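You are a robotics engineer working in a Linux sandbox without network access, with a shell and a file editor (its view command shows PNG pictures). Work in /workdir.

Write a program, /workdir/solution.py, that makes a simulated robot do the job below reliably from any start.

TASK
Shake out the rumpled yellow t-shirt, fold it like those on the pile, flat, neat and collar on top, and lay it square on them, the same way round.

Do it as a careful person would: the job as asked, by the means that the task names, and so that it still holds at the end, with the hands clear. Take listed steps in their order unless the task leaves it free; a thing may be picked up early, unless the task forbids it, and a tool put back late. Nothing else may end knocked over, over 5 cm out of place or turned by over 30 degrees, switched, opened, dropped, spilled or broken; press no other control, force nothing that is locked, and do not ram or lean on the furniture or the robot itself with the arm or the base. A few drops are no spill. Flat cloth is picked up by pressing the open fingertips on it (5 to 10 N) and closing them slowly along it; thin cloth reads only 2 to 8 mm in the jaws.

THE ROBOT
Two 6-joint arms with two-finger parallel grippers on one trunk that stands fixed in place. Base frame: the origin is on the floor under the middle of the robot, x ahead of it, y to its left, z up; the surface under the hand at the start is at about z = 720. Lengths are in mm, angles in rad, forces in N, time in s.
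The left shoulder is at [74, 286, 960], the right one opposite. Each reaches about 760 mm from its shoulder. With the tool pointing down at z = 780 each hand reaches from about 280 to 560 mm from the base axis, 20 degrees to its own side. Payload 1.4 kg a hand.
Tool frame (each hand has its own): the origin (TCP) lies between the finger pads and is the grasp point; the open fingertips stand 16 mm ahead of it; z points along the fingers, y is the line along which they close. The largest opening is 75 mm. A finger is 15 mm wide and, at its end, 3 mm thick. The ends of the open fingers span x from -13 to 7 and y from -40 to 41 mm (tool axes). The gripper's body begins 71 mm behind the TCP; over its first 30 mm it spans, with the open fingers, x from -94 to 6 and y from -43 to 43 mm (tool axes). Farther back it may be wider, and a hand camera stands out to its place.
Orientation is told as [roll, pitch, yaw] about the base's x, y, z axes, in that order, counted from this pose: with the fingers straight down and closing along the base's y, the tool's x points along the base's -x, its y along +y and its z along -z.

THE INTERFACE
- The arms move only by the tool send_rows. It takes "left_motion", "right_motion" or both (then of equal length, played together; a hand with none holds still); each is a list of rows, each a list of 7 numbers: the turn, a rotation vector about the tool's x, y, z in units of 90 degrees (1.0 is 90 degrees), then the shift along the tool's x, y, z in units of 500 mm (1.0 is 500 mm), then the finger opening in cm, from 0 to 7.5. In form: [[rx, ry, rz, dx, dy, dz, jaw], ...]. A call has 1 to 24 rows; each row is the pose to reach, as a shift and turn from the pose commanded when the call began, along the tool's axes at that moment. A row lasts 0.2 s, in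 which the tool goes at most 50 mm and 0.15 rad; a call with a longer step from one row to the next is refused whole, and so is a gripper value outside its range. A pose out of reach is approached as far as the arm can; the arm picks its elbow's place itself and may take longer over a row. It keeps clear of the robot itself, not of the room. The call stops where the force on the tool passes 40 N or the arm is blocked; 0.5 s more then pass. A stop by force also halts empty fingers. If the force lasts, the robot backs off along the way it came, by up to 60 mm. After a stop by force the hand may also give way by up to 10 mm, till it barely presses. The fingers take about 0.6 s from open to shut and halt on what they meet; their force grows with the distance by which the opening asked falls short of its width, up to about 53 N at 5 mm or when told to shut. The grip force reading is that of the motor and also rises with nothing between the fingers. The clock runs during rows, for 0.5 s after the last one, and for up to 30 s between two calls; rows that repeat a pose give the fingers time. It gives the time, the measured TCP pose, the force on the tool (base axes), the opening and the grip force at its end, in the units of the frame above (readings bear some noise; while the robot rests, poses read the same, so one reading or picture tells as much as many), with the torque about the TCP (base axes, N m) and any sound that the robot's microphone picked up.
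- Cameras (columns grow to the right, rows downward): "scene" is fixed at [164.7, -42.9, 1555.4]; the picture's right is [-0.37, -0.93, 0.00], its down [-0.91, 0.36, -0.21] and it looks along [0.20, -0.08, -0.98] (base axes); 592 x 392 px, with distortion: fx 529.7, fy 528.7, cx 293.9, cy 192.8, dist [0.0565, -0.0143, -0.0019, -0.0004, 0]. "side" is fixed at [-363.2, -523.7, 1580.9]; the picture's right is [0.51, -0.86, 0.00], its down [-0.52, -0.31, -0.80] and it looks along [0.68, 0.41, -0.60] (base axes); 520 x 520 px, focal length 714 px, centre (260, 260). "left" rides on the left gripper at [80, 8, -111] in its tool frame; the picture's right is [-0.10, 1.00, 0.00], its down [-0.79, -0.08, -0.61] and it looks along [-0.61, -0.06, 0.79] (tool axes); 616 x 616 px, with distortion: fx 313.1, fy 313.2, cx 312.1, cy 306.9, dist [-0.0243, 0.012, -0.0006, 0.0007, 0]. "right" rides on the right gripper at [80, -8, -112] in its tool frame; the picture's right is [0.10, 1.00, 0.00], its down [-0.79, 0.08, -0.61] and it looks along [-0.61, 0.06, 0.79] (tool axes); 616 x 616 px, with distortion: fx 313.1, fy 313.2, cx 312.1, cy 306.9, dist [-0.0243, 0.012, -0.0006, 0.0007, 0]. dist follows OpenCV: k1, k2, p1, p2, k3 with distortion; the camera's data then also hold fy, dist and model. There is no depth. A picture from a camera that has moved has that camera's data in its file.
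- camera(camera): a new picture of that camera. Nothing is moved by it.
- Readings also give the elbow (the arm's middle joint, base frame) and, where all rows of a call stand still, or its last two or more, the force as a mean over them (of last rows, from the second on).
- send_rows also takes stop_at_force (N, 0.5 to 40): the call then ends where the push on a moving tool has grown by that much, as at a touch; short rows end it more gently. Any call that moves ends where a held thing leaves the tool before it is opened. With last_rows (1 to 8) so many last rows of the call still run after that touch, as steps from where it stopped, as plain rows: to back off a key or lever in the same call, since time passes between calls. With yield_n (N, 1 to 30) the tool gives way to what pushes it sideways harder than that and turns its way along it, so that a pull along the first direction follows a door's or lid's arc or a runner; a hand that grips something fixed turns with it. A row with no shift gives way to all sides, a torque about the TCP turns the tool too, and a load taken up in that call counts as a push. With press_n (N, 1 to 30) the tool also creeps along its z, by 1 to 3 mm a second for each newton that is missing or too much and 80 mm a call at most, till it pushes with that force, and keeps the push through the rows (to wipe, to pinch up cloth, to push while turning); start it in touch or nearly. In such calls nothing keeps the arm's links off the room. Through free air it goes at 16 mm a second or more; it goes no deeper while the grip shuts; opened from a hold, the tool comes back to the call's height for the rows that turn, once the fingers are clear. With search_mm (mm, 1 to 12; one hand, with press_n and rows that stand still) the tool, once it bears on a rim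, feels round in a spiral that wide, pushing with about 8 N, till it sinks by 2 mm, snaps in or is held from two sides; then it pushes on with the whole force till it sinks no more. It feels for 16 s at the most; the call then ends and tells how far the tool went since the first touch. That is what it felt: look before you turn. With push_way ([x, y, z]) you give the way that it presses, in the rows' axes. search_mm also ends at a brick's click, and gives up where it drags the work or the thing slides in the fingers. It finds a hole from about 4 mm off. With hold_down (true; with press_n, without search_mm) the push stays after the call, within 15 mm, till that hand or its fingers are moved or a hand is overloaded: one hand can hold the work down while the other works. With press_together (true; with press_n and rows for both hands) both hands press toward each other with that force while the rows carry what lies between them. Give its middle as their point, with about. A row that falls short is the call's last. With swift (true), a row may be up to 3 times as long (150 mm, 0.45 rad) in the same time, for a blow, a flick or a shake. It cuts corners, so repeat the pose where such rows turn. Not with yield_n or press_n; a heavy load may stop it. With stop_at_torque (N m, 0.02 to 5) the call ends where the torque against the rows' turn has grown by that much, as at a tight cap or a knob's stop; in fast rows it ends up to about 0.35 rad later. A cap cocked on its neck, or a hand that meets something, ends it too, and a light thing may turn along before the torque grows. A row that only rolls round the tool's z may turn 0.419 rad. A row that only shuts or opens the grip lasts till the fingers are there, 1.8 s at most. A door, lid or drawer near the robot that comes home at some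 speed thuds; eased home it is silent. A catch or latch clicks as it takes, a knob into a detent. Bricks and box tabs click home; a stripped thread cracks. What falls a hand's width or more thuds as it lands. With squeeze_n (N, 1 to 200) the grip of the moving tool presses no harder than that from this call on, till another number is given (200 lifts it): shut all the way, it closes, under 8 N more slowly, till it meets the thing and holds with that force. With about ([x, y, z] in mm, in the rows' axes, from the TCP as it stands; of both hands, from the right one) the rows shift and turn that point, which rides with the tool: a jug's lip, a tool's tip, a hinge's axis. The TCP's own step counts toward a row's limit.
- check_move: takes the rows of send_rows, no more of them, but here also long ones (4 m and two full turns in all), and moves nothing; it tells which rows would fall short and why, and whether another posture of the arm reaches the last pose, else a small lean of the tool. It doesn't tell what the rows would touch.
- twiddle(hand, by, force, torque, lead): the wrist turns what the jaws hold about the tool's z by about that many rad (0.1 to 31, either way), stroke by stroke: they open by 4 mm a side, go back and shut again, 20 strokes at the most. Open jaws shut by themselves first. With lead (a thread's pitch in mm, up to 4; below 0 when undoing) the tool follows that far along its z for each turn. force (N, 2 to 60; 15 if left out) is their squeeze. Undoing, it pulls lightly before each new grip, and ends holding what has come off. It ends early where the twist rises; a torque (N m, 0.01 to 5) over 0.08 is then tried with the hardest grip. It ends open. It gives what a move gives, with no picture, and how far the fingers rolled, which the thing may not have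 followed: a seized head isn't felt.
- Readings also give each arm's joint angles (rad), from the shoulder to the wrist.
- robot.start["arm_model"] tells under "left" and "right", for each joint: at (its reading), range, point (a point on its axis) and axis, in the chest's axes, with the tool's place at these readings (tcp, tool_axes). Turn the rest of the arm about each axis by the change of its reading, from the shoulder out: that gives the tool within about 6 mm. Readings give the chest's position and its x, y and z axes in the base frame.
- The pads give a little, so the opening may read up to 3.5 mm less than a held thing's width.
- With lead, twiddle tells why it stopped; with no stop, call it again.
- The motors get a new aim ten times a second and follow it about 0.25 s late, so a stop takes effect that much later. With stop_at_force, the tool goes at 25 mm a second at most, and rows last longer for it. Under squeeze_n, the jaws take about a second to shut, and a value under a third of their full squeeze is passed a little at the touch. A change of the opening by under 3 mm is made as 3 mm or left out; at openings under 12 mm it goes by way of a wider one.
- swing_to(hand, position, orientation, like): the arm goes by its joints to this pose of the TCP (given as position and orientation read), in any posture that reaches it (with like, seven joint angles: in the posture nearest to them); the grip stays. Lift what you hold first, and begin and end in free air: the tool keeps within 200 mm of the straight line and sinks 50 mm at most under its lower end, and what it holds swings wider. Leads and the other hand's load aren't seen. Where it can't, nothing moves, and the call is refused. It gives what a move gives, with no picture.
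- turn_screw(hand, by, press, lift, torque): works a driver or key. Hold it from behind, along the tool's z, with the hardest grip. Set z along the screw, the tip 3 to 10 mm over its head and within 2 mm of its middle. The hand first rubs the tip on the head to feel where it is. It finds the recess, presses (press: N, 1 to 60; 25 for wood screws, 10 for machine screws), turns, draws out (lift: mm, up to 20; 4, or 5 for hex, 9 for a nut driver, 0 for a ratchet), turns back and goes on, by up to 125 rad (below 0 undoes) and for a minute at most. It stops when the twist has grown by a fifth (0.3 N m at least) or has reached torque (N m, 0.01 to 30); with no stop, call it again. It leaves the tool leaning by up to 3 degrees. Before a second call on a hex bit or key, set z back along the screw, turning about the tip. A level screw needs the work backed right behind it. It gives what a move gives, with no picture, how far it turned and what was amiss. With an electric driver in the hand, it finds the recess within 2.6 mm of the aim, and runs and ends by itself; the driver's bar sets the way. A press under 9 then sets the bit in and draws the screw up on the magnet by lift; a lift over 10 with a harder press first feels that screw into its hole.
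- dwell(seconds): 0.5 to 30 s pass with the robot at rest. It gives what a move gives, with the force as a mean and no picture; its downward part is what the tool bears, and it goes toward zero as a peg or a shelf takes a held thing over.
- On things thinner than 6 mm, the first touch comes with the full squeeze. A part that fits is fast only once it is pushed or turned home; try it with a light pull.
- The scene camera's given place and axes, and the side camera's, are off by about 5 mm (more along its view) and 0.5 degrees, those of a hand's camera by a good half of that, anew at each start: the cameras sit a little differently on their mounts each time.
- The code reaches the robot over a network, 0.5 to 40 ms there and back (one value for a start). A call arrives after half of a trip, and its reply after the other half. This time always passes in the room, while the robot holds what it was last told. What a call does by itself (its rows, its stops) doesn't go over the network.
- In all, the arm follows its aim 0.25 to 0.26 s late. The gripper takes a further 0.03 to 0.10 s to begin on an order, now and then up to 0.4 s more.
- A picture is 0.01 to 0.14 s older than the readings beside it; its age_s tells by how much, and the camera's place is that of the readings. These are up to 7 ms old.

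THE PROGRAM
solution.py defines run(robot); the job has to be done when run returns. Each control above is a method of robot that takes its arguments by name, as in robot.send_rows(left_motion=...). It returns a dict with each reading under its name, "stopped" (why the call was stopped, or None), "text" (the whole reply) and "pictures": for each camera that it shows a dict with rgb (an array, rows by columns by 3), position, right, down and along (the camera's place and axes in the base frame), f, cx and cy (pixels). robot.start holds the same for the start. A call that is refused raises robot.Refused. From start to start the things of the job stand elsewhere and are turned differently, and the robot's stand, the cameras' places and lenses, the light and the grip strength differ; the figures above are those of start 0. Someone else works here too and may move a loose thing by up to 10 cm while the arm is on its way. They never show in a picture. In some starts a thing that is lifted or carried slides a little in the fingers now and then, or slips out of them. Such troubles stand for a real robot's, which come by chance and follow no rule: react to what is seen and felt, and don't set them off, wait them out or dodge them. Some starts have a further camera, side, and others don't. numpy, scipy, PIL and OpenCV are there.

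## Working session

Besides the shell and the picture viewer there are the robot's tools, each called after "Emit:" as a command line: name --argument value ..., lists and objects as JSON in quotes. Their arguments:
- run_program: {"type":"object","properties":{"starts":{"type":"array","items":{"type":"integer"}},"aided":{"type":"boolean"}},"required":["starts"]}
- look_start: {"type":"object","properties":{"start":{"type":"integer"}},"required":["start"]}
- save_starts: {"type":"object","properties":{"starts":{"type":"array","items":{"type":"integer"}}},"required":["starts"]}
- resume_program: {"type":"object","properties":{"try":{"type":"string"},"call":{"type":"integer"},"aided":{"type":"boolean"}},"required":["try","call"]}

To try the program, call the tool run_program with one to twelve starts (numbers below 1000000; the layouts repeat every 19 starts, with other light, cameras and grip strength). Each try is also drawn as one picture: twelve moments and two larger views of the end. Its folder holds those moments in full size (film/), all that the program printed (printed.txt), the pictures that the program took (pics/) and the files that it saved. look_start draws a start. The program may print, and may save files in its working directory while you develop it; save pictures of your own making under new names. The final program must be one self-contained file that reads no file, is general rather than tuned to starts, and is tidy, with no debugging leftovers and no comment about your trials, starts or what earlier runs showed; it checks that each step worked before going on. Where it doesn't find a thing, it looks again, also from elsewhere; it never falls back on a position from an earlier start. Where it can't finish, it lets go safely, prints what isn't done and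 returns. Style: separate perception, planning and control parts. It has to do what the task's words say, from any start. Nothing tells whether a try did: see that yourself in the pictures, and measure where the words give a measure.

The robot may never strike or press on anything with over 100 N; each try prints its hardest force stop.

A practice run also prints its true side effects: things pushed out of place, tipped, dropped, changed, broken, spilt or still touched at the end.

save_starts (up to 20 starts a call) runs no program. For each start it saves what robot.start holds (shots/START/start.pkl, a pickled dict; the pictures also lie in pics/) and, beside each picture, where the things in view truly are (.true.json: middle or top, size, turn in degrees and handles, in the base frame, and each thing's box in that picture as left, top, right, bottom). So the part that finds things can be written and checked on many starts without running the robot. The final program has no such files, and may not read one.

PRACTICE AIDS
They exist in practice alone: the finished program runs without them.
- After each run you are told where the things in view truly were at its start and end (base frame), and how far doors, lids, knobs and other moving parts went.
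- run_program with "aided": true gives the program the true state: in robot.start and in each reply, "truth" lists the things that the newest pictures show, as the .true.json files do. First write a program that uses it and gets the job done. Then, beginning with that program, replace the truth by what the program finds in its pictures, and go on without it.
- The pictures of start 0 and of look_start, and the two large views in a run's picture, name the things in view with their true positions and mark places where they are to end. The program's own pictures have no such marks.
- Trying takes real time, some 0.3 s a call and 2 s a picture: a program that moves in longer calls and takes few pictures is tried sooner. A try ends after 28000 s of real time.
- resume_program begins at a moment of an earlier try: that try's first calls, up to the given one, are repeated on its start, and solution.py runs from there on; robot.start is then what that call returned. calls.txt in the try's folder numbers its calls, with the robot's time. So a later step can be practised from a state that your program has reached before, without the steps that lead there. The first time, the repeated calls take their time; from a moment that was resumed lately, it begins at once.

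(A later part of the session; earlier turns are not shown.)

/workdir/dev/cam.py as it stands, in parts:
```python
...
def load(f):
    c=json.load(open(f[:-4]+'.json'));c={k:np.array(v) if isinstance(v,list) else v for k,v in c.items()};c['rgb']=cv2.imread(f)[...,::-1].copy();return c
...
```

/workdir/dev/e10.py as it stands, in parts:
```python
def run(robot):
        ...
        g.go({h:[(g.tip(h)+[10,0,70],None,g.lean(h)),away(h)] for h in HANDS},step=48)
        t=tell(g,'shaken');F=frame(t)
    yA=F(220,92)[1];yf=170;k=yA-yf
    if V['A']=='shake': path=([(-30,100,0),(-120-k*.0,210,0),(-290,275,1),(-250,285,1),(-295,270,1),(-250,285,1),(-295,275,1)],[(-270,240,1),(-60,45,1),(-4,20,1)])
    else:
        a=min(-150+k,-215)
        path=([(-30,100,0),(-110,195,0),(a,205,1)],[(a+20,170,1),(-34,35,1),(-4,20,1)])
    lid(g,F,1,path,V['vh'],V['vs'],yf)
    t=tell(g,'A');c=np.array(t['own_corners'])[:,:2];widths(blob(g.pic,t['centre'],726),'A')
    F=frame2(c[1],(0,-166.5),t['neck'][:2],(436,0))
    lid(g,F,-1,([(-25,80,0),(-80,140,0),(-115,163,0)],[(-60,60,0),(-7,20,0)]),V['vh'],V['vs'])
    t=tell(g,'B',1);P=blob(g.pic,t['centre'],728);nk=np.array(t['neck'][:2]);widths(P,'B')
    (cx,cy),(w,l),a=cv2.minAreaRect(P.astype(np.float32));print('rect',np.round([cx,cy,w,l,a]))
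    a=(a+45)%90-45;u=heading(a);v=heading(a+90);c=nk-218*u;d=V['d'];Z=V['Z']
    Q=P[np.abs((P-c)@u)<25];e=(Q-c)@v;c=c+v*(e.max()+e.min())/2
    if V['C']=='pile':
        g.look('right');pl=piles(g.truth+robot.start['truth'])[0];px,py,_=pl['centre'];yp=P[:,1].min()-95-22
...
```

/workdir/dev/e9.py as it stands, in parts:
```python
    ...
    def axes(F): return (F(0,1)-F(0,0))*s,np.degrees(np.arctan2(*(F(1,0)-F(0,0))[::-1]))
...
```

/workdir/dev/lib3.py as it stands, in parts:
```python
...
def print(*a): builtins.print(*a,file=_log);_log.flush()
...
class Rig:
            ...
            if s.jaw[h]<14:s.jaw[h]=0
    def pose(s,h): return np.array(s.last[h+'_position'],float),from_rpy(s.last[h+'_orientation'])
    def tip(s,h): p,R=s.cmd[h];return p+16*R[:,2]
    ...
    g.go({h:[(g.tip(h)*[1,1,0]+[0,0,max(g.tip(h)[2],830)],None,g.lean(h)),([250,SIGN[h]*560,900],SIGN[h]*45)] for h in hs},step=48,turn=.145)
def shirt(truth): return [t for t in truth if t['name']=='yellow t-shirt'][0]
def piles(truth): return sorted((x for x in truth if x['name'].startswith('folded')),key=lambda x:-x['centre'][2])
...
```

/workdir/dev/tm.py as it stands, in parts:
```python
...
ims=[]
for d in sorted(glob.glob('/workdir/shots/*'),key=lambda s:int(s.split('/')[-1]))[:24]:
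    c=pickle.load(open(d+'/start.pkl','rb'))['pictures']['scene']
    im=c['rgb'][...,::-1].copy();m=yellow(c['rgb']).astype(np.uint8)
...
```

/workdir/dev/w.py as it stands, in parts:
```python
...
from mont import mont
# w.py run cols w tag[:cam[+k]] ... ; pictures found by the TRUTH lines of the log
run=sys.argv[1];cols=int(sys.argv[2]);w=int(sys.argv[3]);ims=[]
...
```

View /workdir/m1.png

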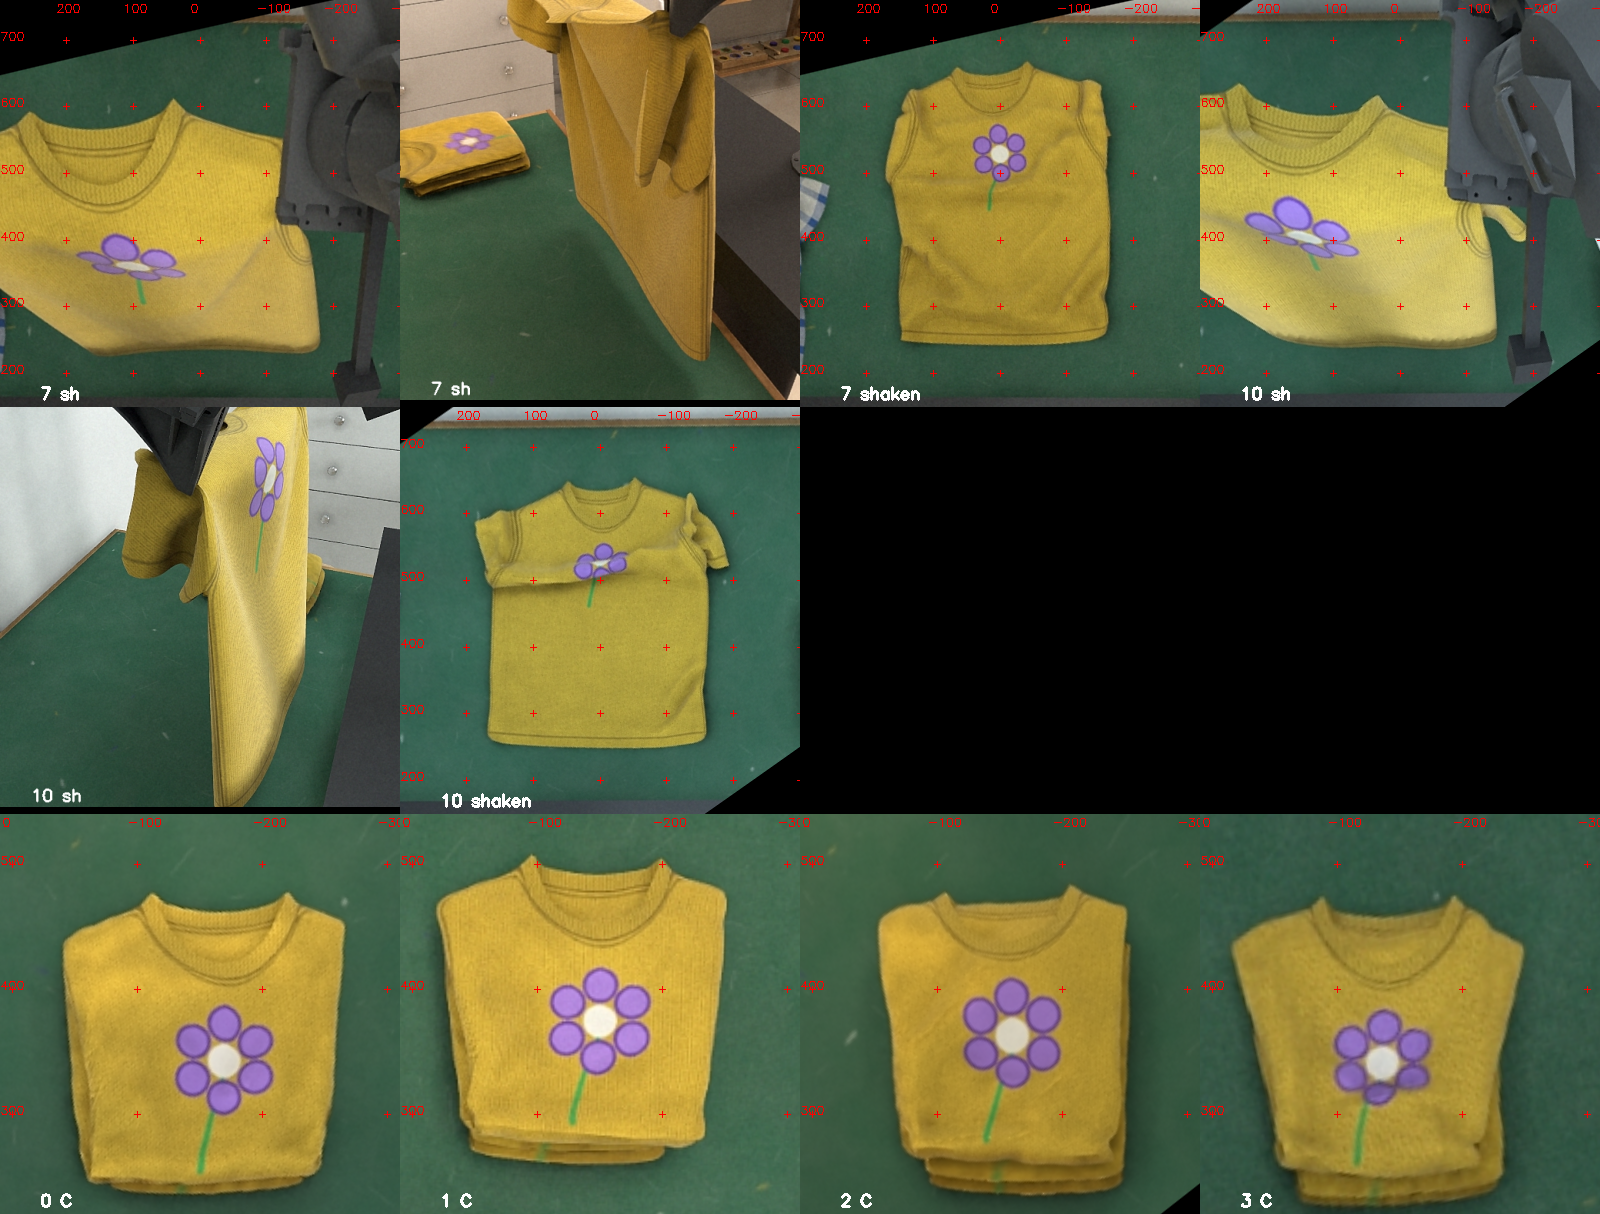

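```bash
mkdir -p /workdir/src; cd /workdir/src; cat > a_head.py <<'EOF'
"""Fold the yellow t-shirt like those on the pile and lay it square on them.

The shirt is shaken out and laid front up, collar away from the robot. Both
sides are folded under along their length. The pile is slid within reach of
both hands, the strip is taken at its half line and drawn over the pile's far
edge, which turns the hem half under, and the pile is slid back to its place.

Lengths are in mm and angles in degrees unless noted. On the shirt, u runs from
the hem to the collar and v from the centre line to the left.
"""
import cv2
import numpy as np
from scipy import ndimage, optimize
from scipy.spatial.transform import Rotation

TABLE_Z = 720
HANDS = ("left", "right")
SIDE = {"left": 1, "right": -1}

# The garment's pattern in (u, v), and the pile of two folded ones.
HALF_OUTLINE = [(0, 166.5), (257, 167), (247, 204), (338, 260), (408, 145), (440, 63), (451, 55), (437, 20)]
OUTLINE = np.array(HALF_OUTLINE + [(u, -v) for u, v in reversed(HALF_OUTLINE)])
FLOWER_U = 309
NECK_U = 436
PILE_LENGTH, PILE_WIDTH, PILE_HEIGHT = 229, 189, 42


class Failed(Exception):
    """A step did not work."""


def heading(yaw):
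    return np.array([np.cos(np.radians(yaw)), np.sin(np.radians(yaw))])


def bearing(vector):
    return np.degrees(np.arctan2(vector[1], vector[0]))


def wrapped(angle):
    return (angle + 180) % 360 - 180


class Frame:
    """A place and a direction on the table."""

    def __init__(self, x, y, yaw):
        self.origin, self.yaw = np.array([x, y], float), wrapped(yaw)
        self.axes = np.array([heading(yaw), heading(yaw + 90)])

    def at(self, u, v=0):
        return self.place((u, v))

    def place(self, uv):
        return self.origin + np.asarray(uv, float) @ self.axes

    def local(self, xy):
        return (np.asarray(xy, float) - self.origin) @ self.axes.T

    def moved(self, u, v=0, turn=0):
        return Frame(*self.at(u, v), self.yaw + turn)

EOF
cat > b_see.py <<'EOF'

# ---------------------------------------------------------------- perception

CELL = 2.0
MAP_CORNER = np.array([100.0, -720.0])
MAP_XY = MAP_CORNER + CELL * np.stack(np.mgrid[:400, :720], -1)


def project(picture, points):
    """Pixel places of points in the base frame; -10 where the camera cannot see them."""
    rays = points - np.asarray(picture["position"])
    depth = np.maximum(rays @ picture["along"], 1e-3)
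    x, y = rays @ picture["right"] / depth, rays @ picture["down"] / depth
    k1, k2, p1, p2, k3 = picture.get("dist", np.zeros(5))
    r2 = x * x + y * y
    radial = 1 + k1 * r2 + k2 * r2 ** 2 + k3 * r2 ** 3
    column = (x * radial + 2 * p1 * x * y + p2 * (r2 + 2 * x * x)) * picture["f"] + picture["cx"]
    row = (y * radial + 2 * p2 * x * y + p1 * (r2 + 2 * y * y)) * picture.get("fy", picture["f"]) + picture["cy"]
    return np.where((r2 < 2.2)[..., None], np.stack([column, row], -1), -10).astype(np.float32)


def opened(mask, size):
    return cv2.morphologyEx(mask.astype(np.uint8), cv2.MORPH_OPEN, np.ones((size, size))) > 0


def raster(polygon):
    """The map cells inside a polygon on the table."""
    cells = np.round((polygon - MAP_CORNER)[:, ::-1] / CELL * 16).astype(np.int32)
    return cv2.fillPoly(np.zeros(MAP_XY.shape[:2], np.uint8), [cells], 1, shift=4) > 0


class TopView:
    """A picture drawn onto the table's plane and sorted into shirt cloth, flower print and bare table."""

    def __init__(self, picture):
        self.eye = np.asarray(picture["position"], float)
        pixels = project(picture, np.dstack([MAP_XY, np.full(MAP_XY.shape[:2], TABLE_Z + 3.0)]))
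        smooth = cv2.GaussianBlur(picture["rgb"].astype(np.float32), (0, 0), 0.7)
        self.rgb = cv2.remap(smooth, pixels[..., 0], pixels[..., 1], cv2.INTER_LINEAR)
        r, g, b = self.rgb.transpose(2, 0, 1)
        yellow = (r > 0.93 * g) & (g > 0.55 * r) & ((g - b > 0.36 * g + 6) | ((g > 240) & (g - b > 22)))
        yellow = opened(yellow, 3)
        purple = opened((b > 1.15 * g + 8) & (r > 1.04 * g + 3), 2)
        self.flower = purple & (ndimage.distance_transform_edt(~yellow) * CELL < 45)
        self.cloth = ndimage.binary_fill_holes(ndimage.binary_closing(yellow | self.flower, iterations=2))
        self.table = opened((g > 1.14 * r + 3) & (g > 0.95 * b), 2) & ~self.cloth
        self.patches, count = ndimage.label(opened(self.cloth, 5))
        self.areas = np.bincount(self.patches.ravel(), minlength=count + 1) * CELL ** 2
        self.areas[0] = 0

    def apparent(self, xy, height):
        """Where a point this high over the table shows on the map."""
        return self.eye[:2] + (xy - self.eye[:2]) * (self.eye[2] - TABLE_Z) / (self.eye[2] - TABLE_Z - height)

    def points(self, mask, height=0):
        """The places of the masked cells, taken to be this high over the table."""
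        return self.eye[:2] + (MAP_XY[mask] - self.eye[:2]) * (1 - height / (self.eye[2] - TABLE_Z))

    def large_patches(self):
        return [self.patches == label for label in np.nonzero(self.areas > 6000)[0]]

    def patch_near(self, xy):
        patches = self.large_patches()
        if not patches:
            raise Failed("no yellow cloth is in view")
        return min(patches, key=lambda patch: np.linalg.norm(MAP_XY[patch] - xy, axis=1).min())

    def fit(self, cloth, shape, guess, steps):
        """The parameters at which shape(parameters) covers most of the cloth and least of the table."""
        cost = self.table.astype(np.float32) - cloth
        simplex = np.vstack([guess, guess + np.diag(steps)])
        best = optimize.minimize(lambda p: cost[raster(shape(p))].sum(), guess, method="Nelder-Mead",
                                 options=dict(initial_simplex=simplex, xatol=0.3, fatol=2, maxfev=300))
        return best.x, best.fun

    def misfit(self, cloth, polygon):
        """The share of a polygon's area on which the picture disagrees with it."""
        inside = raster(polygon)
        wrong = opened(inside & self.table, 3).sum() + opened(cloth & ~inside, 3).sum()
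        return wrong / inside.sum()


def fit_shirt(view, cloth, yaws=(0,)):
    """The frame of the flat shirt that explains the cloth best, and the misfit."""
    def frame(p):
        return Frame(*p).moved(-240)

    middle = view.points(cloth).mean(0)
    fits = [view.fit(cloth, lambda p: frame(p).place(OUTLINE), np.r_[middle, yaw], (25, 25, 10)) for yaw in yaws]
    rough = min(fits, key=lambda fit: fit[1])[0]
    shirt = frame(view.fit(cloth, lambda p: frame(p).place(OUTLINE), rough, (6, 6, 2))[0])
    return shirt, view.misfit(cloth, shirt.place(OUTLINE))


def pile_silhouette(view, pile, height=PILE_HEIGHT):
    a, b = PILE_LENGTH / 2, PILE_WIDTH / 2
    half = [(-a, b - 8), (8 - a, b), (a - 22, b), (a - 2, 55)]
    rim = pile.place(half + [(u, -v) for u, v in half])
    corners = np.vstack([view.apparent(rim, 8), view.apparent(rim, height - 6)])
    return cv2.convexHull(corners.astype(np.float32))[:, 0].astype(float)


def fit_pile(view, cloth, height=PILE_HEIGHT):
    """The frame of the pile's middle, the misfit, and the share of the pile that is in view."""
    def shape(p):
        return pile_silhouette(view, Frame(*p), height)

    guess = np.r_[view.points(cloth, height / 2).mean(0), 0]
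    for steps in ((25, 25, 10), (6, 6, 3)):
        guess = view.fit(cloth, shape, guess, steps)[0]
    inside = raster(shape(guess))
    return Frame(*guess), view.misfit(cloth, shape(guess)), (inside & cloth).sum() / inside.sum()

EOF
cd ../dev; cat > tp.py <<'EOF'
import glob,pickle,json,time
exec(open('/workdir/src/a_head.py').read()+open('/workdir/src/b_see.py').read())
for d in sorted(glob.glob('/workdir/shots/*'),key=lambda s:int(s.split('/')[-1])):
    st=pickle.load(open(d+'/start.pkl','rb'));T=[]
    for f in glob.glob(d+'/pics/*.true.json'):
        j=json.load(open(f));T+=j if isinstance(j,list) else j.get('things',[])
    t=[x for x in T if x['name']=='yellow t-shirt'][0];c=np.array(t['own_corners'])[:,:2];o=(c[0]+c[1])/2;yaw=bearing(np.array(t['neck'][:2])-o)
    t0=time.time();v=TopView(st['pictures']['scene']);cl=v.patch_near(np.array(t['centre'][:2]));F,m=fit_shirt(v,cl)
    fl=v.points(v.flower&cl,3);s=f"{d.split('/')[-1]} e{(F.at(220)-Frame(*o,yaw).at(220)).round()} {F.yaw-yaw:.1f} m{m:.3f} fl{F.local(fl.mean(0)).round() if len(fl) else 0} {len(fl)}"
    P=[x for x in T if x['name'].startswith('folded')]
    if P:
      p=np.array(P[0]['centre'][:2])
      for cam in('scene','right'):
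        v=TopView(st['pictures'][cam])
        try:cl=v.patch_near(p)
        except Failed:continue
        Q,m,seen=fit_pile(v,cl)
        if seen>.3 and np.linalg.norm(Q.origin-p)<100:s+=f" |{cam[0]} {(Q.origin-p).round()} {Q.yaw:.0f} m{m:.2f} s{seen:.2f}"
    print(s.replace('. ',' ').replace('.]',']'))
print(time.time()-t0)
EOF
python3 tp.py
```

```text
0 e[-6 -7] -0.2 m0.000 fl[308   4] 918 |s [-13 -11] 1 m0.01 s0.67 |r [-21  -2] 1 m0.00 s0.45
1 e[ 1 -0] 0.0 m0.000 fl[308   2] 890 |r [-8  2] 5 m0.04 s0.78
2 e[-2 -4] 0.4 m0.000 fl[306   3] 750 |r [-4 13] -0 m0.03 s0.69
3 e[-2 -8] -0.2 m0.000 fl[309   2] 895 |r [-7  2] -3 m0.02 s0.74
4 e[ 1 -6] 0.4 m0.000 fl[308   4] 903 |s [ 3 -9] 1 m0.00 s0.48 |r [-14  -3] 1 m0.04 s0.73
5 e[-7  7] 0.8 m0.000 fl[305  -2] 784 |s [ -9 -30] 5 m0.01 s0.62 |r [-22   6] -0 m0.03 s0.72
6 e[3 3] 0.6 m0.000 fl[310   1] 929 |r [ 0 -9] 5 m0.03 s0.83
7 e[-5 -5] -0.2 m0.000 fl[308   2] 889 |s [-7 -8] 0 m0.00 s0.36 |r [-34  -5] 3 m0.00 s0.75
8 e[4 0] 0.1 m0.003 fl[309   5] 924 |r [-12 -17] -1 m0.02 s0.91
9 e[7 0] 0.0 m0.000 fl[309   2] 935 |r [-17   1] 0 m0.05 s0.81
10 e[-3 -9] 0.4 m0.000 fl[308   0] 940 |r [-5 -6] 4 m0.02 s0.75
11 e[-8  7] 0.1 m0.000 fl[308   2] 900 |s [-15   6] 0 m0.00 s0.46 |r [19 14] 4 m0.01 s0.76
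12 e[2 5] 0.3 m0.000 fl[308   1] 887 |r [-42  -2] -4 m0.04 s0.82
13 e[-7 -3] 0.0 m0.000 fl[307   1] 835 |r [-13   2] 6 m0.01 s0.63
14 e[4 4] -0.4 m0.000 fl[307   3] 895 |r [-6  7] 0 m0.00 s0.72
15 e[-1  9] 0.5 m0.000 fl[311   0] 917 |r [-20  30] -3 m0.03 s0.75
16 e[-2  3] 1.3 m0.001 fl[307  -5] 950 |r [-17   7] -3 m0.02 s0.68
17 e[8 2] -0.3 m0.000 fl[309   2] 929 |r [-22  -4] -0 m0.04 s0.73
18 e[-380  143] 67.0 m0.177 fl0 0 |s [2 6] -0 m0.01 s0.69 |r [-25   0] -3 m0.03 s0.75
19 e[ 4 10] -0.2 m0.000 fl[308  -0] 901 |r [-19   1] -1 m0.05 s0.85
20 e[-7  3] 0.0 m0.000 fl[308   1] 868 |r [-5  3] 4 m0.05 s0.79
21 e[ 0 -1] -0.1 m0.000 fl[309   3] 917 |s [-3 -4] -1 m0.01 s0.58 |r [-5  6] 1 m0.00 s0.50
37 e[-393  131] 68.1 m0.229 fl0 0 |s [-8 -9] -1 m0.01 s0.79 |r [-25   6] -2 m0.00 s0.72
56 e[-389  118] 72.4 m0.297 fl0 0 |r [-23   1] -4 m0.03 s0.79
75 e[-339  181] 52.0 m0.209 fl0 0 |r [-30   8] -3 m0.00 s0.41
94 e[-367  163] 57.4 m0.159 fl0 0 |s [-6 -8] -1 m0.01 s0.73 |r [-25   2] -4 m0.03 s0.68
1000 e[ -2 -17] -1.2 m0.000 fl[303 -11] 520 |s [-11 -20] -0 m0.00 s0.64 |r [-46   2] -4 m0.00 s0.50
1001 e[9 2] 0.1 m0.000 fl[307 -17] 437 |s [ 6 -0] -0 m0.01 s0.81 |r [-9  8] 6 m0.00 s0.70
1002 e[ 1 -1] 0.8 m0.000 fl[310  -0] 872 |r [-5  8] -2 m0.04 s0.77
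50000 e[-2 -4] 0.1 m0.000 fl[307   2] 893 |r [18 16] 6 m0.00 s0.67
50001 e[-6 -2] -1.1 m0.000 fl[304  13] 510 |r [-47   9] -2 m0.00 s0.34
123456 e[2 7] -0.4 m0.000 fl[308   2] 896 |s [-4  7] 3 m0.02 s0.80 |r [-5  8] 5 m0.03 s0.55
999999 e[9 0] -0.3 m0.000 fl[299 -15] 409 |s [ 3 -3] -2 m0.01 s0.65 |r [ 3 -4] 2 m0.02 s0.72
0.21512913703918457
```

```bash
cd /workdir; python3 -c "
import pickle
s=pickle.load(open('shots/0/start.pkl','rb'));print(list(s));print(list(s['pictures']['right']))"; sed -n '1p;9p' runs/011_start9/log.txt | cut -c1-420; grep -h -i 'meet\|short' runs/011_start9/log.txt | head -3 | cut -c1-420; grep -h '!' runs/014_*/log.txt | sed 's/[0-9.]\+/N/g' | sort | uniq -c | cut -c1-220; grep -B1 -A1 '!' runs/013_start{10,17}/log.txt | cut -c1-130 | head -12; head -20 runs/014_start2/calls.txt | cut -c1-150
```

```text
['stopped', 'text', 'time', 'left_position', 'left_orientation', 'left_wrist_force', 'left_moment', 'left_grip_width', 'left_finger_force', 'left_joint angles', 'left_elbow', 'right_position', 'right_orientation', 'right_wrist_force', 'right_moment', 'right_grip_width', 'right_finger_force', 'right_joint angles', 'right_elbow', 'chest position', 'chest axes', 'pictures', 'arm_model']
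['position', 'right', 'down', 'along', 'f', 'cx', 'cy', 'fy', 'dist', 'model', 'age_s', 'rgb']
430 0 730 d70 l[ 0. 28.] r[  0. -28.] every row is in reach
260 0 775 d60 l[ 0. 28.] r[  0. -28.] every row is in reach
260 0 775 d70 l[ 0. 15.] r[  0. -15.] left hand would fall short: row 2 (row 2: the arm would meet the other arm; short by 12.0 mm and 0.0 rad; another posture of the arm reaches the last pose) | right hand would fall short: row 2 (row 2: the arm would meet the other arm; short by 25.0 mm and 0.0 rad; another posture of the arm reaches the last pose)
lid -140 l[4. 0.] r[-20.  -4.] right hand would fall short: row 2 (row 2: the arm would meet the other arm; short by 12.0 mm and 0.0 rad; another posture of the arm reaches the last pose)
lid -190 l[4. 8.] r[-18.   0.] right hand would fall short: row 2 (row 2: the arm would meet the other arm; short by 10.0 mm and 0.0 rad; another posture of the arm reaches the last pose)
     16    ! N right : row N (row N:  the robot's body; short by N mm and N rad)
      1    ! N right : row N (row N: the arm is stretched; short by N mm and N rad)
      1    ! N stopped in row N (left hand): the force on the tool passed its limit at N N (the readings are from after the stop); the commanded pose is now the measured one
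runs/013_start17/log.txt-[48] t=85.1 press |l [408 62 726] y-87 l[-2 28] d[3 -0 -2] F[-3 2 10] w69.4 0.0
runs/013_start17/log.txt:   ! 49 stopped in row 1 (left hand): the force on the tool passed its limit at 40 N (the readings are fr
runs/013_start17/log.txt-[49] t=87.5 shut |l [417 59 728] y-86 l[-4 29] d[0 0 0] F[1 -0 -0] w0.0 44.5
1 2.2 s send_rows
2 4.9 s send_rows
3 5.9 s send_rows
4 7.2 s send_rows
5 12.7 s send_rows
6 13.8 s send_rows
7 15.2 s send_rows
8 17.9 s send_rows
9 19.0 s send_rows
10 20.4 s send_rows
11 21.7 s send_rows
12 27.2 s send_rows
13 28.4 s send_rows
14 30.9 s send_rows
15 33.9 s send_rows
16 34.8 s send_rows
17 35.7 s send_rows
18 38.5 s send_rows
19 39.8 s send_rows
20 40.7 s send_rows
```

```bash
cd /workdir/src; cat >> b_see.py <<'EOF'

def folded_outline(left, right=(300, 300)):
    """The outline with both sides folded away; each fold is given by its distance at hem and neck."""
    closed = np.vstack([OUTLINE, OUTLINE[:1]])
    along = np.linspace(0, len(OUTLINE), 12 * len(OUTLINE))
    u, v = (np.interp(along, np.arange(len(closed)), closed[:, k]) for k in (0, 1))
    return np.c_[u, np.clip(v, -np.interp(u, (0, NECK_U), right), np.interp(u, (0, NECK_U), left))]


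def fit_first_fold(view, cloth, guess):
    """The frame of the shirt with its left side folded under, the fold's distances, and the misfit."""
    def frame(p):
        return Frame(*p[:3]).moved(-220)

    def shape(p):
        return frame(p).place(folded_outline(p[3:]))

    best = np.r_[guess.at(220), guess.yaw, 90, 90]
    for steps in ((15, 15, 5, 15, 15), (5, 5, 2, 5, 5)):
        best = view.fit(cloth, shape, best, steps)[0]
    return frame(best), best[3:], view.misfit(cloth, shape(best))


def fit_strip(view, cloth, guess):
    """The strip's frame on its middle line, its widths at hem and neck, and the misfit."""
    def frame(p):
        return Frame(*p[:3]).moved(-220)

    def shape(p):
        return view.apparent(frame(p).place(folded_outline(p[3:] / 2, p[3:] / 2)), 8)

    best = np.r_[guess.at(220), guess.yaw, 180, 180]
    for steps in ((15, 15, 5, 20, 20), (5, 5, 2, 8, 8)):
        best = view.fit(cloth, shape, best, steps)[0]
    return frame(best), best[3:], view.misfit(cloth, shape(best))


def flower_place(view, cloth, height=3):
    """The middle of the flower print, or None if too little of it shows."""
    petals = view.flower & cloth
    return view.points(petals, height).mean(0) if petals.sum() * CELL ** 2 > 1500 else None

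EOF
cd ../dev; cat > tq.py <<'EOF'
import glob,sys
from cam import load
exec(open('/workdir/src/a_head.py').read()+open('/workdir/src/b_see.py').read())
for s in (0,1,2,3,4,5,8,9,13,7):
    r=f'/workdir/runs/014_start{s}';tags=[l.split()[2] for l in open(r+'/log.txt') if l.startswith('TRUTH')];sc=sorted(glob.glob(r+'/pics/*scene.png'))[1:]
    v=TopView(load(sc[tags.index('A')]));cl=v.patch_near((400,50));F,va,m=fit_first_fold(v,cl,Frame(205,78,0))
    o=f"{s} A {F.origin.round()} {F.yaw:.1f} {va.round()} m{m:.3f} fl{F.local(flower_place(v,cl)).round()}"
    v=TopView(load(sc[tags.index('B')]));cl=v.patch_near((400,50));S,w,m=fit_strip(v,cl,F)
    o+=f" B {S.origin.round()} {S.yaw:.1f} {w.round()} m{m:.3f} fl{S.local(flower_place(v,cl,10)).round()} Aedge {F.local(S.at(0,w[0]/2))[1]:.0f} {F.local(S.at(436,w[1]/2))[1]:.0f} Bedge {F.local(S.at(0,-w[0]/2))[1]:.0f} {F.local(S.at(436,-w[1]/2))[1]:.0f}"
    print(o.replace('. ',' ').replace('.]',']'))
EOF
python3 tq.py
```

```text
0 A [195 100] -3.0 [102  96] m0.011 fl[303  -2] B [193  93] -3.6 [197 184] m0.029 fl[309  -8] Aedge 91 80 Bedge -105 -104
1 A [208 104] -1.2 [95 96] m0.000 fl[302   1] B [206  96] -1.0 [194 173] m0.005 fl[296  -5] Aedge 88 80 Bedge -105 -94
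2 A [208  70] 2.4 [82 98] m0.009 fl[305  -1] B [194  62] 1.5 [168 187] m0.052 fl[311   3] Aedge 76 79 Bedge -92 -108
3 A [201  84] 2.2 [83 64] m0.037 fl[309 -12] B [192  79] -0.7 [159 168] m0.031 fl[316   3] Aedge 75 57 Bedge -84 -111
4 A [198  95] -0.8 [99 86] m0.005 fl[310  -1] B [179  98] -2.5 [192 169] m0.000 fl[321  -4] Aedge 99 74 Bedge -93 -95
5 A [197  98] 0.3 [92 94] m0.010 fl[304  -1] B [195  89] 0.0 [180 183] m0.046 fl[302  -3] Aedge 81 80 Bedge -99 -103
8 A [210  99] -2.1 [77 95] m0.005 fl[310   1] B [195  99] -3.4 [143 164] m0.000 fl[323  -5] Aedge 71 72 Bedge -71 -93
9 A [213 102] -0.4 [99 82] m0.028 fl[307  -2] B [189 120] -3.5 [134 165] m0.038 fl[327  -6] Aedge 85 76 Bedge -49 -88
13 A [205  92] 3.2 [94 64] m0.033 fl[302 -15] B [199  88] -0.9 [182 175] m0.074 fl[300   7] Aedge 87 52 Bedge -94 -122
7 A [189  88] 4.1 [126  20] m0.073 fl[304 -16] B [183  84] -0.8 [213 125] m0.053 fl[311   5] Aedge 103 22 Bedge -110 -103
```

```bash
cd /workdir/src; python3 - <<'EOF'
s=open('b_see.py').read()
s=s.replace('''    def fit(self, cloth, shape, guess, steps):
        """The parameters at which shape(parameters) covers most of the cloth and least of the table."""
        cost = self.table.astype(np.float32) - cloth
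        simplex = np.vstack([guess, guess + np.diag(steps)])
        best = optimize.minimize(lambda p: cost[raster(shape(p))].sum(), guess, method="Nelder-Mead",
                                 options=dict(initial_simplex=simplex, xatol=0.3, fatol=2, maxfev=300))
        return best.x, best.fun
''','''    def fit(self, cloth, shape, guess, steps, penalty=lambda p: 0):
        """The parameters at which shape(parameters) covers most of the cloth and least of the table."""
        cost = self.table.astype(np.float32) - cloth
        for scale in (1, 0.4, 0.4):
            simplex = np.vstack([guess, guess + scale * np.diag(steps)])
            guess = optimize.minimize(lambda p: cost[raster(shape(p))].sum() + penalty(p), guess, method="Nelder-Mead",
                                      options=dict(initial_simplex=simplex, xatol=0.3, fatol=2, maxfev=300)).x
        return guess
''')
a=s.index('def fit_shirt');b=s.index('def pile_silhouette')
s=s[:a]+s[b:]
s=s.replace('''    guess = np.r_[view.points(cloth, height / 2).mean(0), 0]
    for steps in ((25, 25, 10), (6, 6, 3)):
        guess = view.fit(cloth, shape, guess, steps)[0]
    inside = raster(shape(guess))
    return Frame(*guess), view.misfit(cloth, shape(guess)), (inside & cloth).sum() / inside.sum()
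''','''    best = view.fit(cloth, shape, np.r_[view.points(cloth, height / 2).mean(0), 0], (25, 25, 10))
    inside = raster(shape(best))
    return Frame(*best), view.misfit(cloth, shape(best)), (inside & cloth).sum() / inside.sum()
''')
a=s.index('def folded_outline')
s=s[:a]+'''def flower_place(view, cloth, height=3):
    """The middle of the flower print, or None if too little of it shows."""
    petals = view.flower & cloth
    return view.points(petals, height).mean(0) if petals.sum() * CELL ** 2 > 1500 else None


def folded_outline(left=(300, 300), right=(300, 300)):
    """The outline with its sides folded away; each fold is given by its distance at hem and neck."""
    closed = np.vstack([OUTLINE, OUTLINE[:1]])
    along = np.linspace(0, len(OUTLINE), 12 * len(OUTLINE) + 1)
    u, v = (np.interp(along, np.arange(len(closed)), closed[:, k]) for k in (0, 1))
    return np.c_[u, np.clip(v, -np.interp(u, (0, NECK_U), right), np.interp(u, (0, NECK_U), left))]


class Lie:
    """How the shirt lies, front up, if it has this many of its sides folded under."""

    def __init__(self, view, cloth, flower, folds):
        def frame(p):
            return Frame(*p[:3]).moved(-FLOWER_U)

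        def shape(p):
            return view.apparent(frame(p).place(folded_outline(*[p[3:]] * folds)), 3 * folds)

        def off_flower(p):
            return (4, 4, 0.5)[folds] * np.sum((p[:2] - flower) ** 2)

        count = 5 if folds else 3
        guess = np.r_[flower, bearing(flower - view.points(cloth).mean(0)) * (folds != 1), 90, 90][:count]
        best = view.fit(cloth, shape, guess, (12, 12, 8, 15, 15)[:count], off_flower)
        self.folds, self.frame, self.misfit = folds, frame(best), view.misfit(cloth, shape(best))
        self.fold_distances, self.flower = best[3:], self.frame.local(flower)

    def fold_at(self, u):
        return np.interp(u, (0, NECK_U), self.fold_distances)


def read_lie(view, cloth):
    """The stage of folding that explains the picture, or None if the shirt is rumpled."""
    flower = flower_place(view, cloth, 6)
    if flower is None:
        return None
    lies = [Lie(view, cloth, flower, folds) for folds in range(3)]
    lies = [lie for lie in lies if np.all((lie.fold_distances > 66) & (lie.fold_distances < 120)) and lie.misfit < 0.08]
    return min(lies, key=lambda lie: lie.misfit, default=None)


def table_edge(view):
    """The x of the table's near edge, or of the nearest part of it that is in view."""
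    columns = view.table.any(0)
    return np.percentile(MAP_XY[view.table.argmax(0)[columns], 0, 0], 15) - 12


def has_moved(before, cloth, now):
    """Whether cloth that was seen before shows as bare table now."""
    return opened(cloth & now.table, 4).sum() > 0.025 * cloth.sum()

'''
s=s.replace("def has_moved(before, cloth, now):","def has_moved(cloth, now):")
open('b_see.py','w').write(s)
EOF
cd ../dev; cat > tq.py <<'EOF'
import glob,sys,time
from cam import load
exec(open('/workdir/src/a_head.py').read()+open('/workdir/src/b_see.py').read())
for s in (0,1,2,3,4,5,8,9,13,7,10):
    r=f'/workdir/runs/014_start{s}';tags=['0']+[l.split()[2] for l in open(r+'/log.txt') if l.startswith('TRUTH')];sc=sorted(glob.glob(r+'/pics/*scene.png'));o=f'{s}'
    for t in '0AB':
        t0=time.time();v=TopView(load(sc[tags.index(t)]));cl=v.patch_near((400,50));L=read_lie(v,cl)
        o+=f" |{t} e{table_edge(v):.0f} "+(f"{L.folds} {L.frame.origin.round()} {L.frame.yaw:.1f} {L.fold_distances.round()} m{L.misfit:.3f} fl{L.flower.round()}" if L else 'None')
    print(' '.join(o.replace('. ',' ').replace('.]',']').split()))
print(time.time()-t0)
EOF
python3 tq.py
```

```text
0 |0 e144 0 [184 -71] -2.3 [] m0.001 fl[308 3] |A e142 1 [192 99] -2.8 [101 96] m0.011 fl[304 -3] |B e142 2 [194 93] -3.7 [99 91] m0.030 fl[311 -7]
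1 |0 e152 0 [191 6] 2.6 [] m0.000 fl[307 1] |A e152 1 [206 104] -0.8 [95 93] m0.000 fl[303 -1] |B e152 2 [205 96] -1.2 [98 86] m0.005 fl[298 -4]
2 |0 e168 0 [195 -19] -0.9 [] m0.000 fl[305 1] |A e168 1 [205 68] 2.8 [83 95] m0.011 fl[306 -2] |B e168 2 [195 62] 1.6 [83 95] m0.049 fl[312 3]
3 |0 e166 0 [201 13] 1.0 [] m0.000 fl[308 1] |A e166 1 [202 88] -0.1 [81 75] m0.044 fl[308 -4] |B e166 2 [201 80] -0.7 [81 84] m0.033 fl[309 3]
4 |0 e202 0 [225 -51] 3.6 [] m0.001 fl[308 3] |A e204 1 [197 94] -0.5 [101 84] m0.002 fl[310 -2] |B e204 2 [182 97] -2.1 [97 84] m0.004 fl[319 -5]
5 |0 e150 0 [196 -11] -3.1 [] m0.000 fl[305 -2] |A e150 1 [194 98] 0.5 [90 94] m0.010 fl[306 -2] |B e150 2 [187 89] 0.1 [90 93] m0.046 fl[312 -4]
8 |0 e202 0 [238 -79] -1.0 [] m0.002 fl[309 3] |A e202 1 [209 99] -2.0 [76 93] m0.004 fl[309 -0] |B e202 2 [197 99] -3.4 [71 83] m0.000 fl[322 -5]
9 |0 e186 0 [212 -45] 0.0 [] m0.000 fl[307 1] |A e186 1 [211 102] -0.5 [98 83] m0.033 fl[307 -3] |B e186 2 [197 121] -3.7 [67 82] m0.035 fl[322 -4]
13 |0 e150 0 [177 57] 0.8 [] m0.000 fl[305 -1] |A e150 1 [201 96] 0.1 [86 86] m0.048 fl[305 -4] |B e150 2 [195 87] -0.3 [92 88] m0.076 fl[305 6]
7 |0 e154 0 [166 -36] 0.8 [] m0.000 fl[307 0] |A e154 None |B e154 None
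10 |0 e158 0 [167 -1] 4.1 [] m0.000 fl[307 -0] |A e158 None |B e158 None
0.05180096626281738
```

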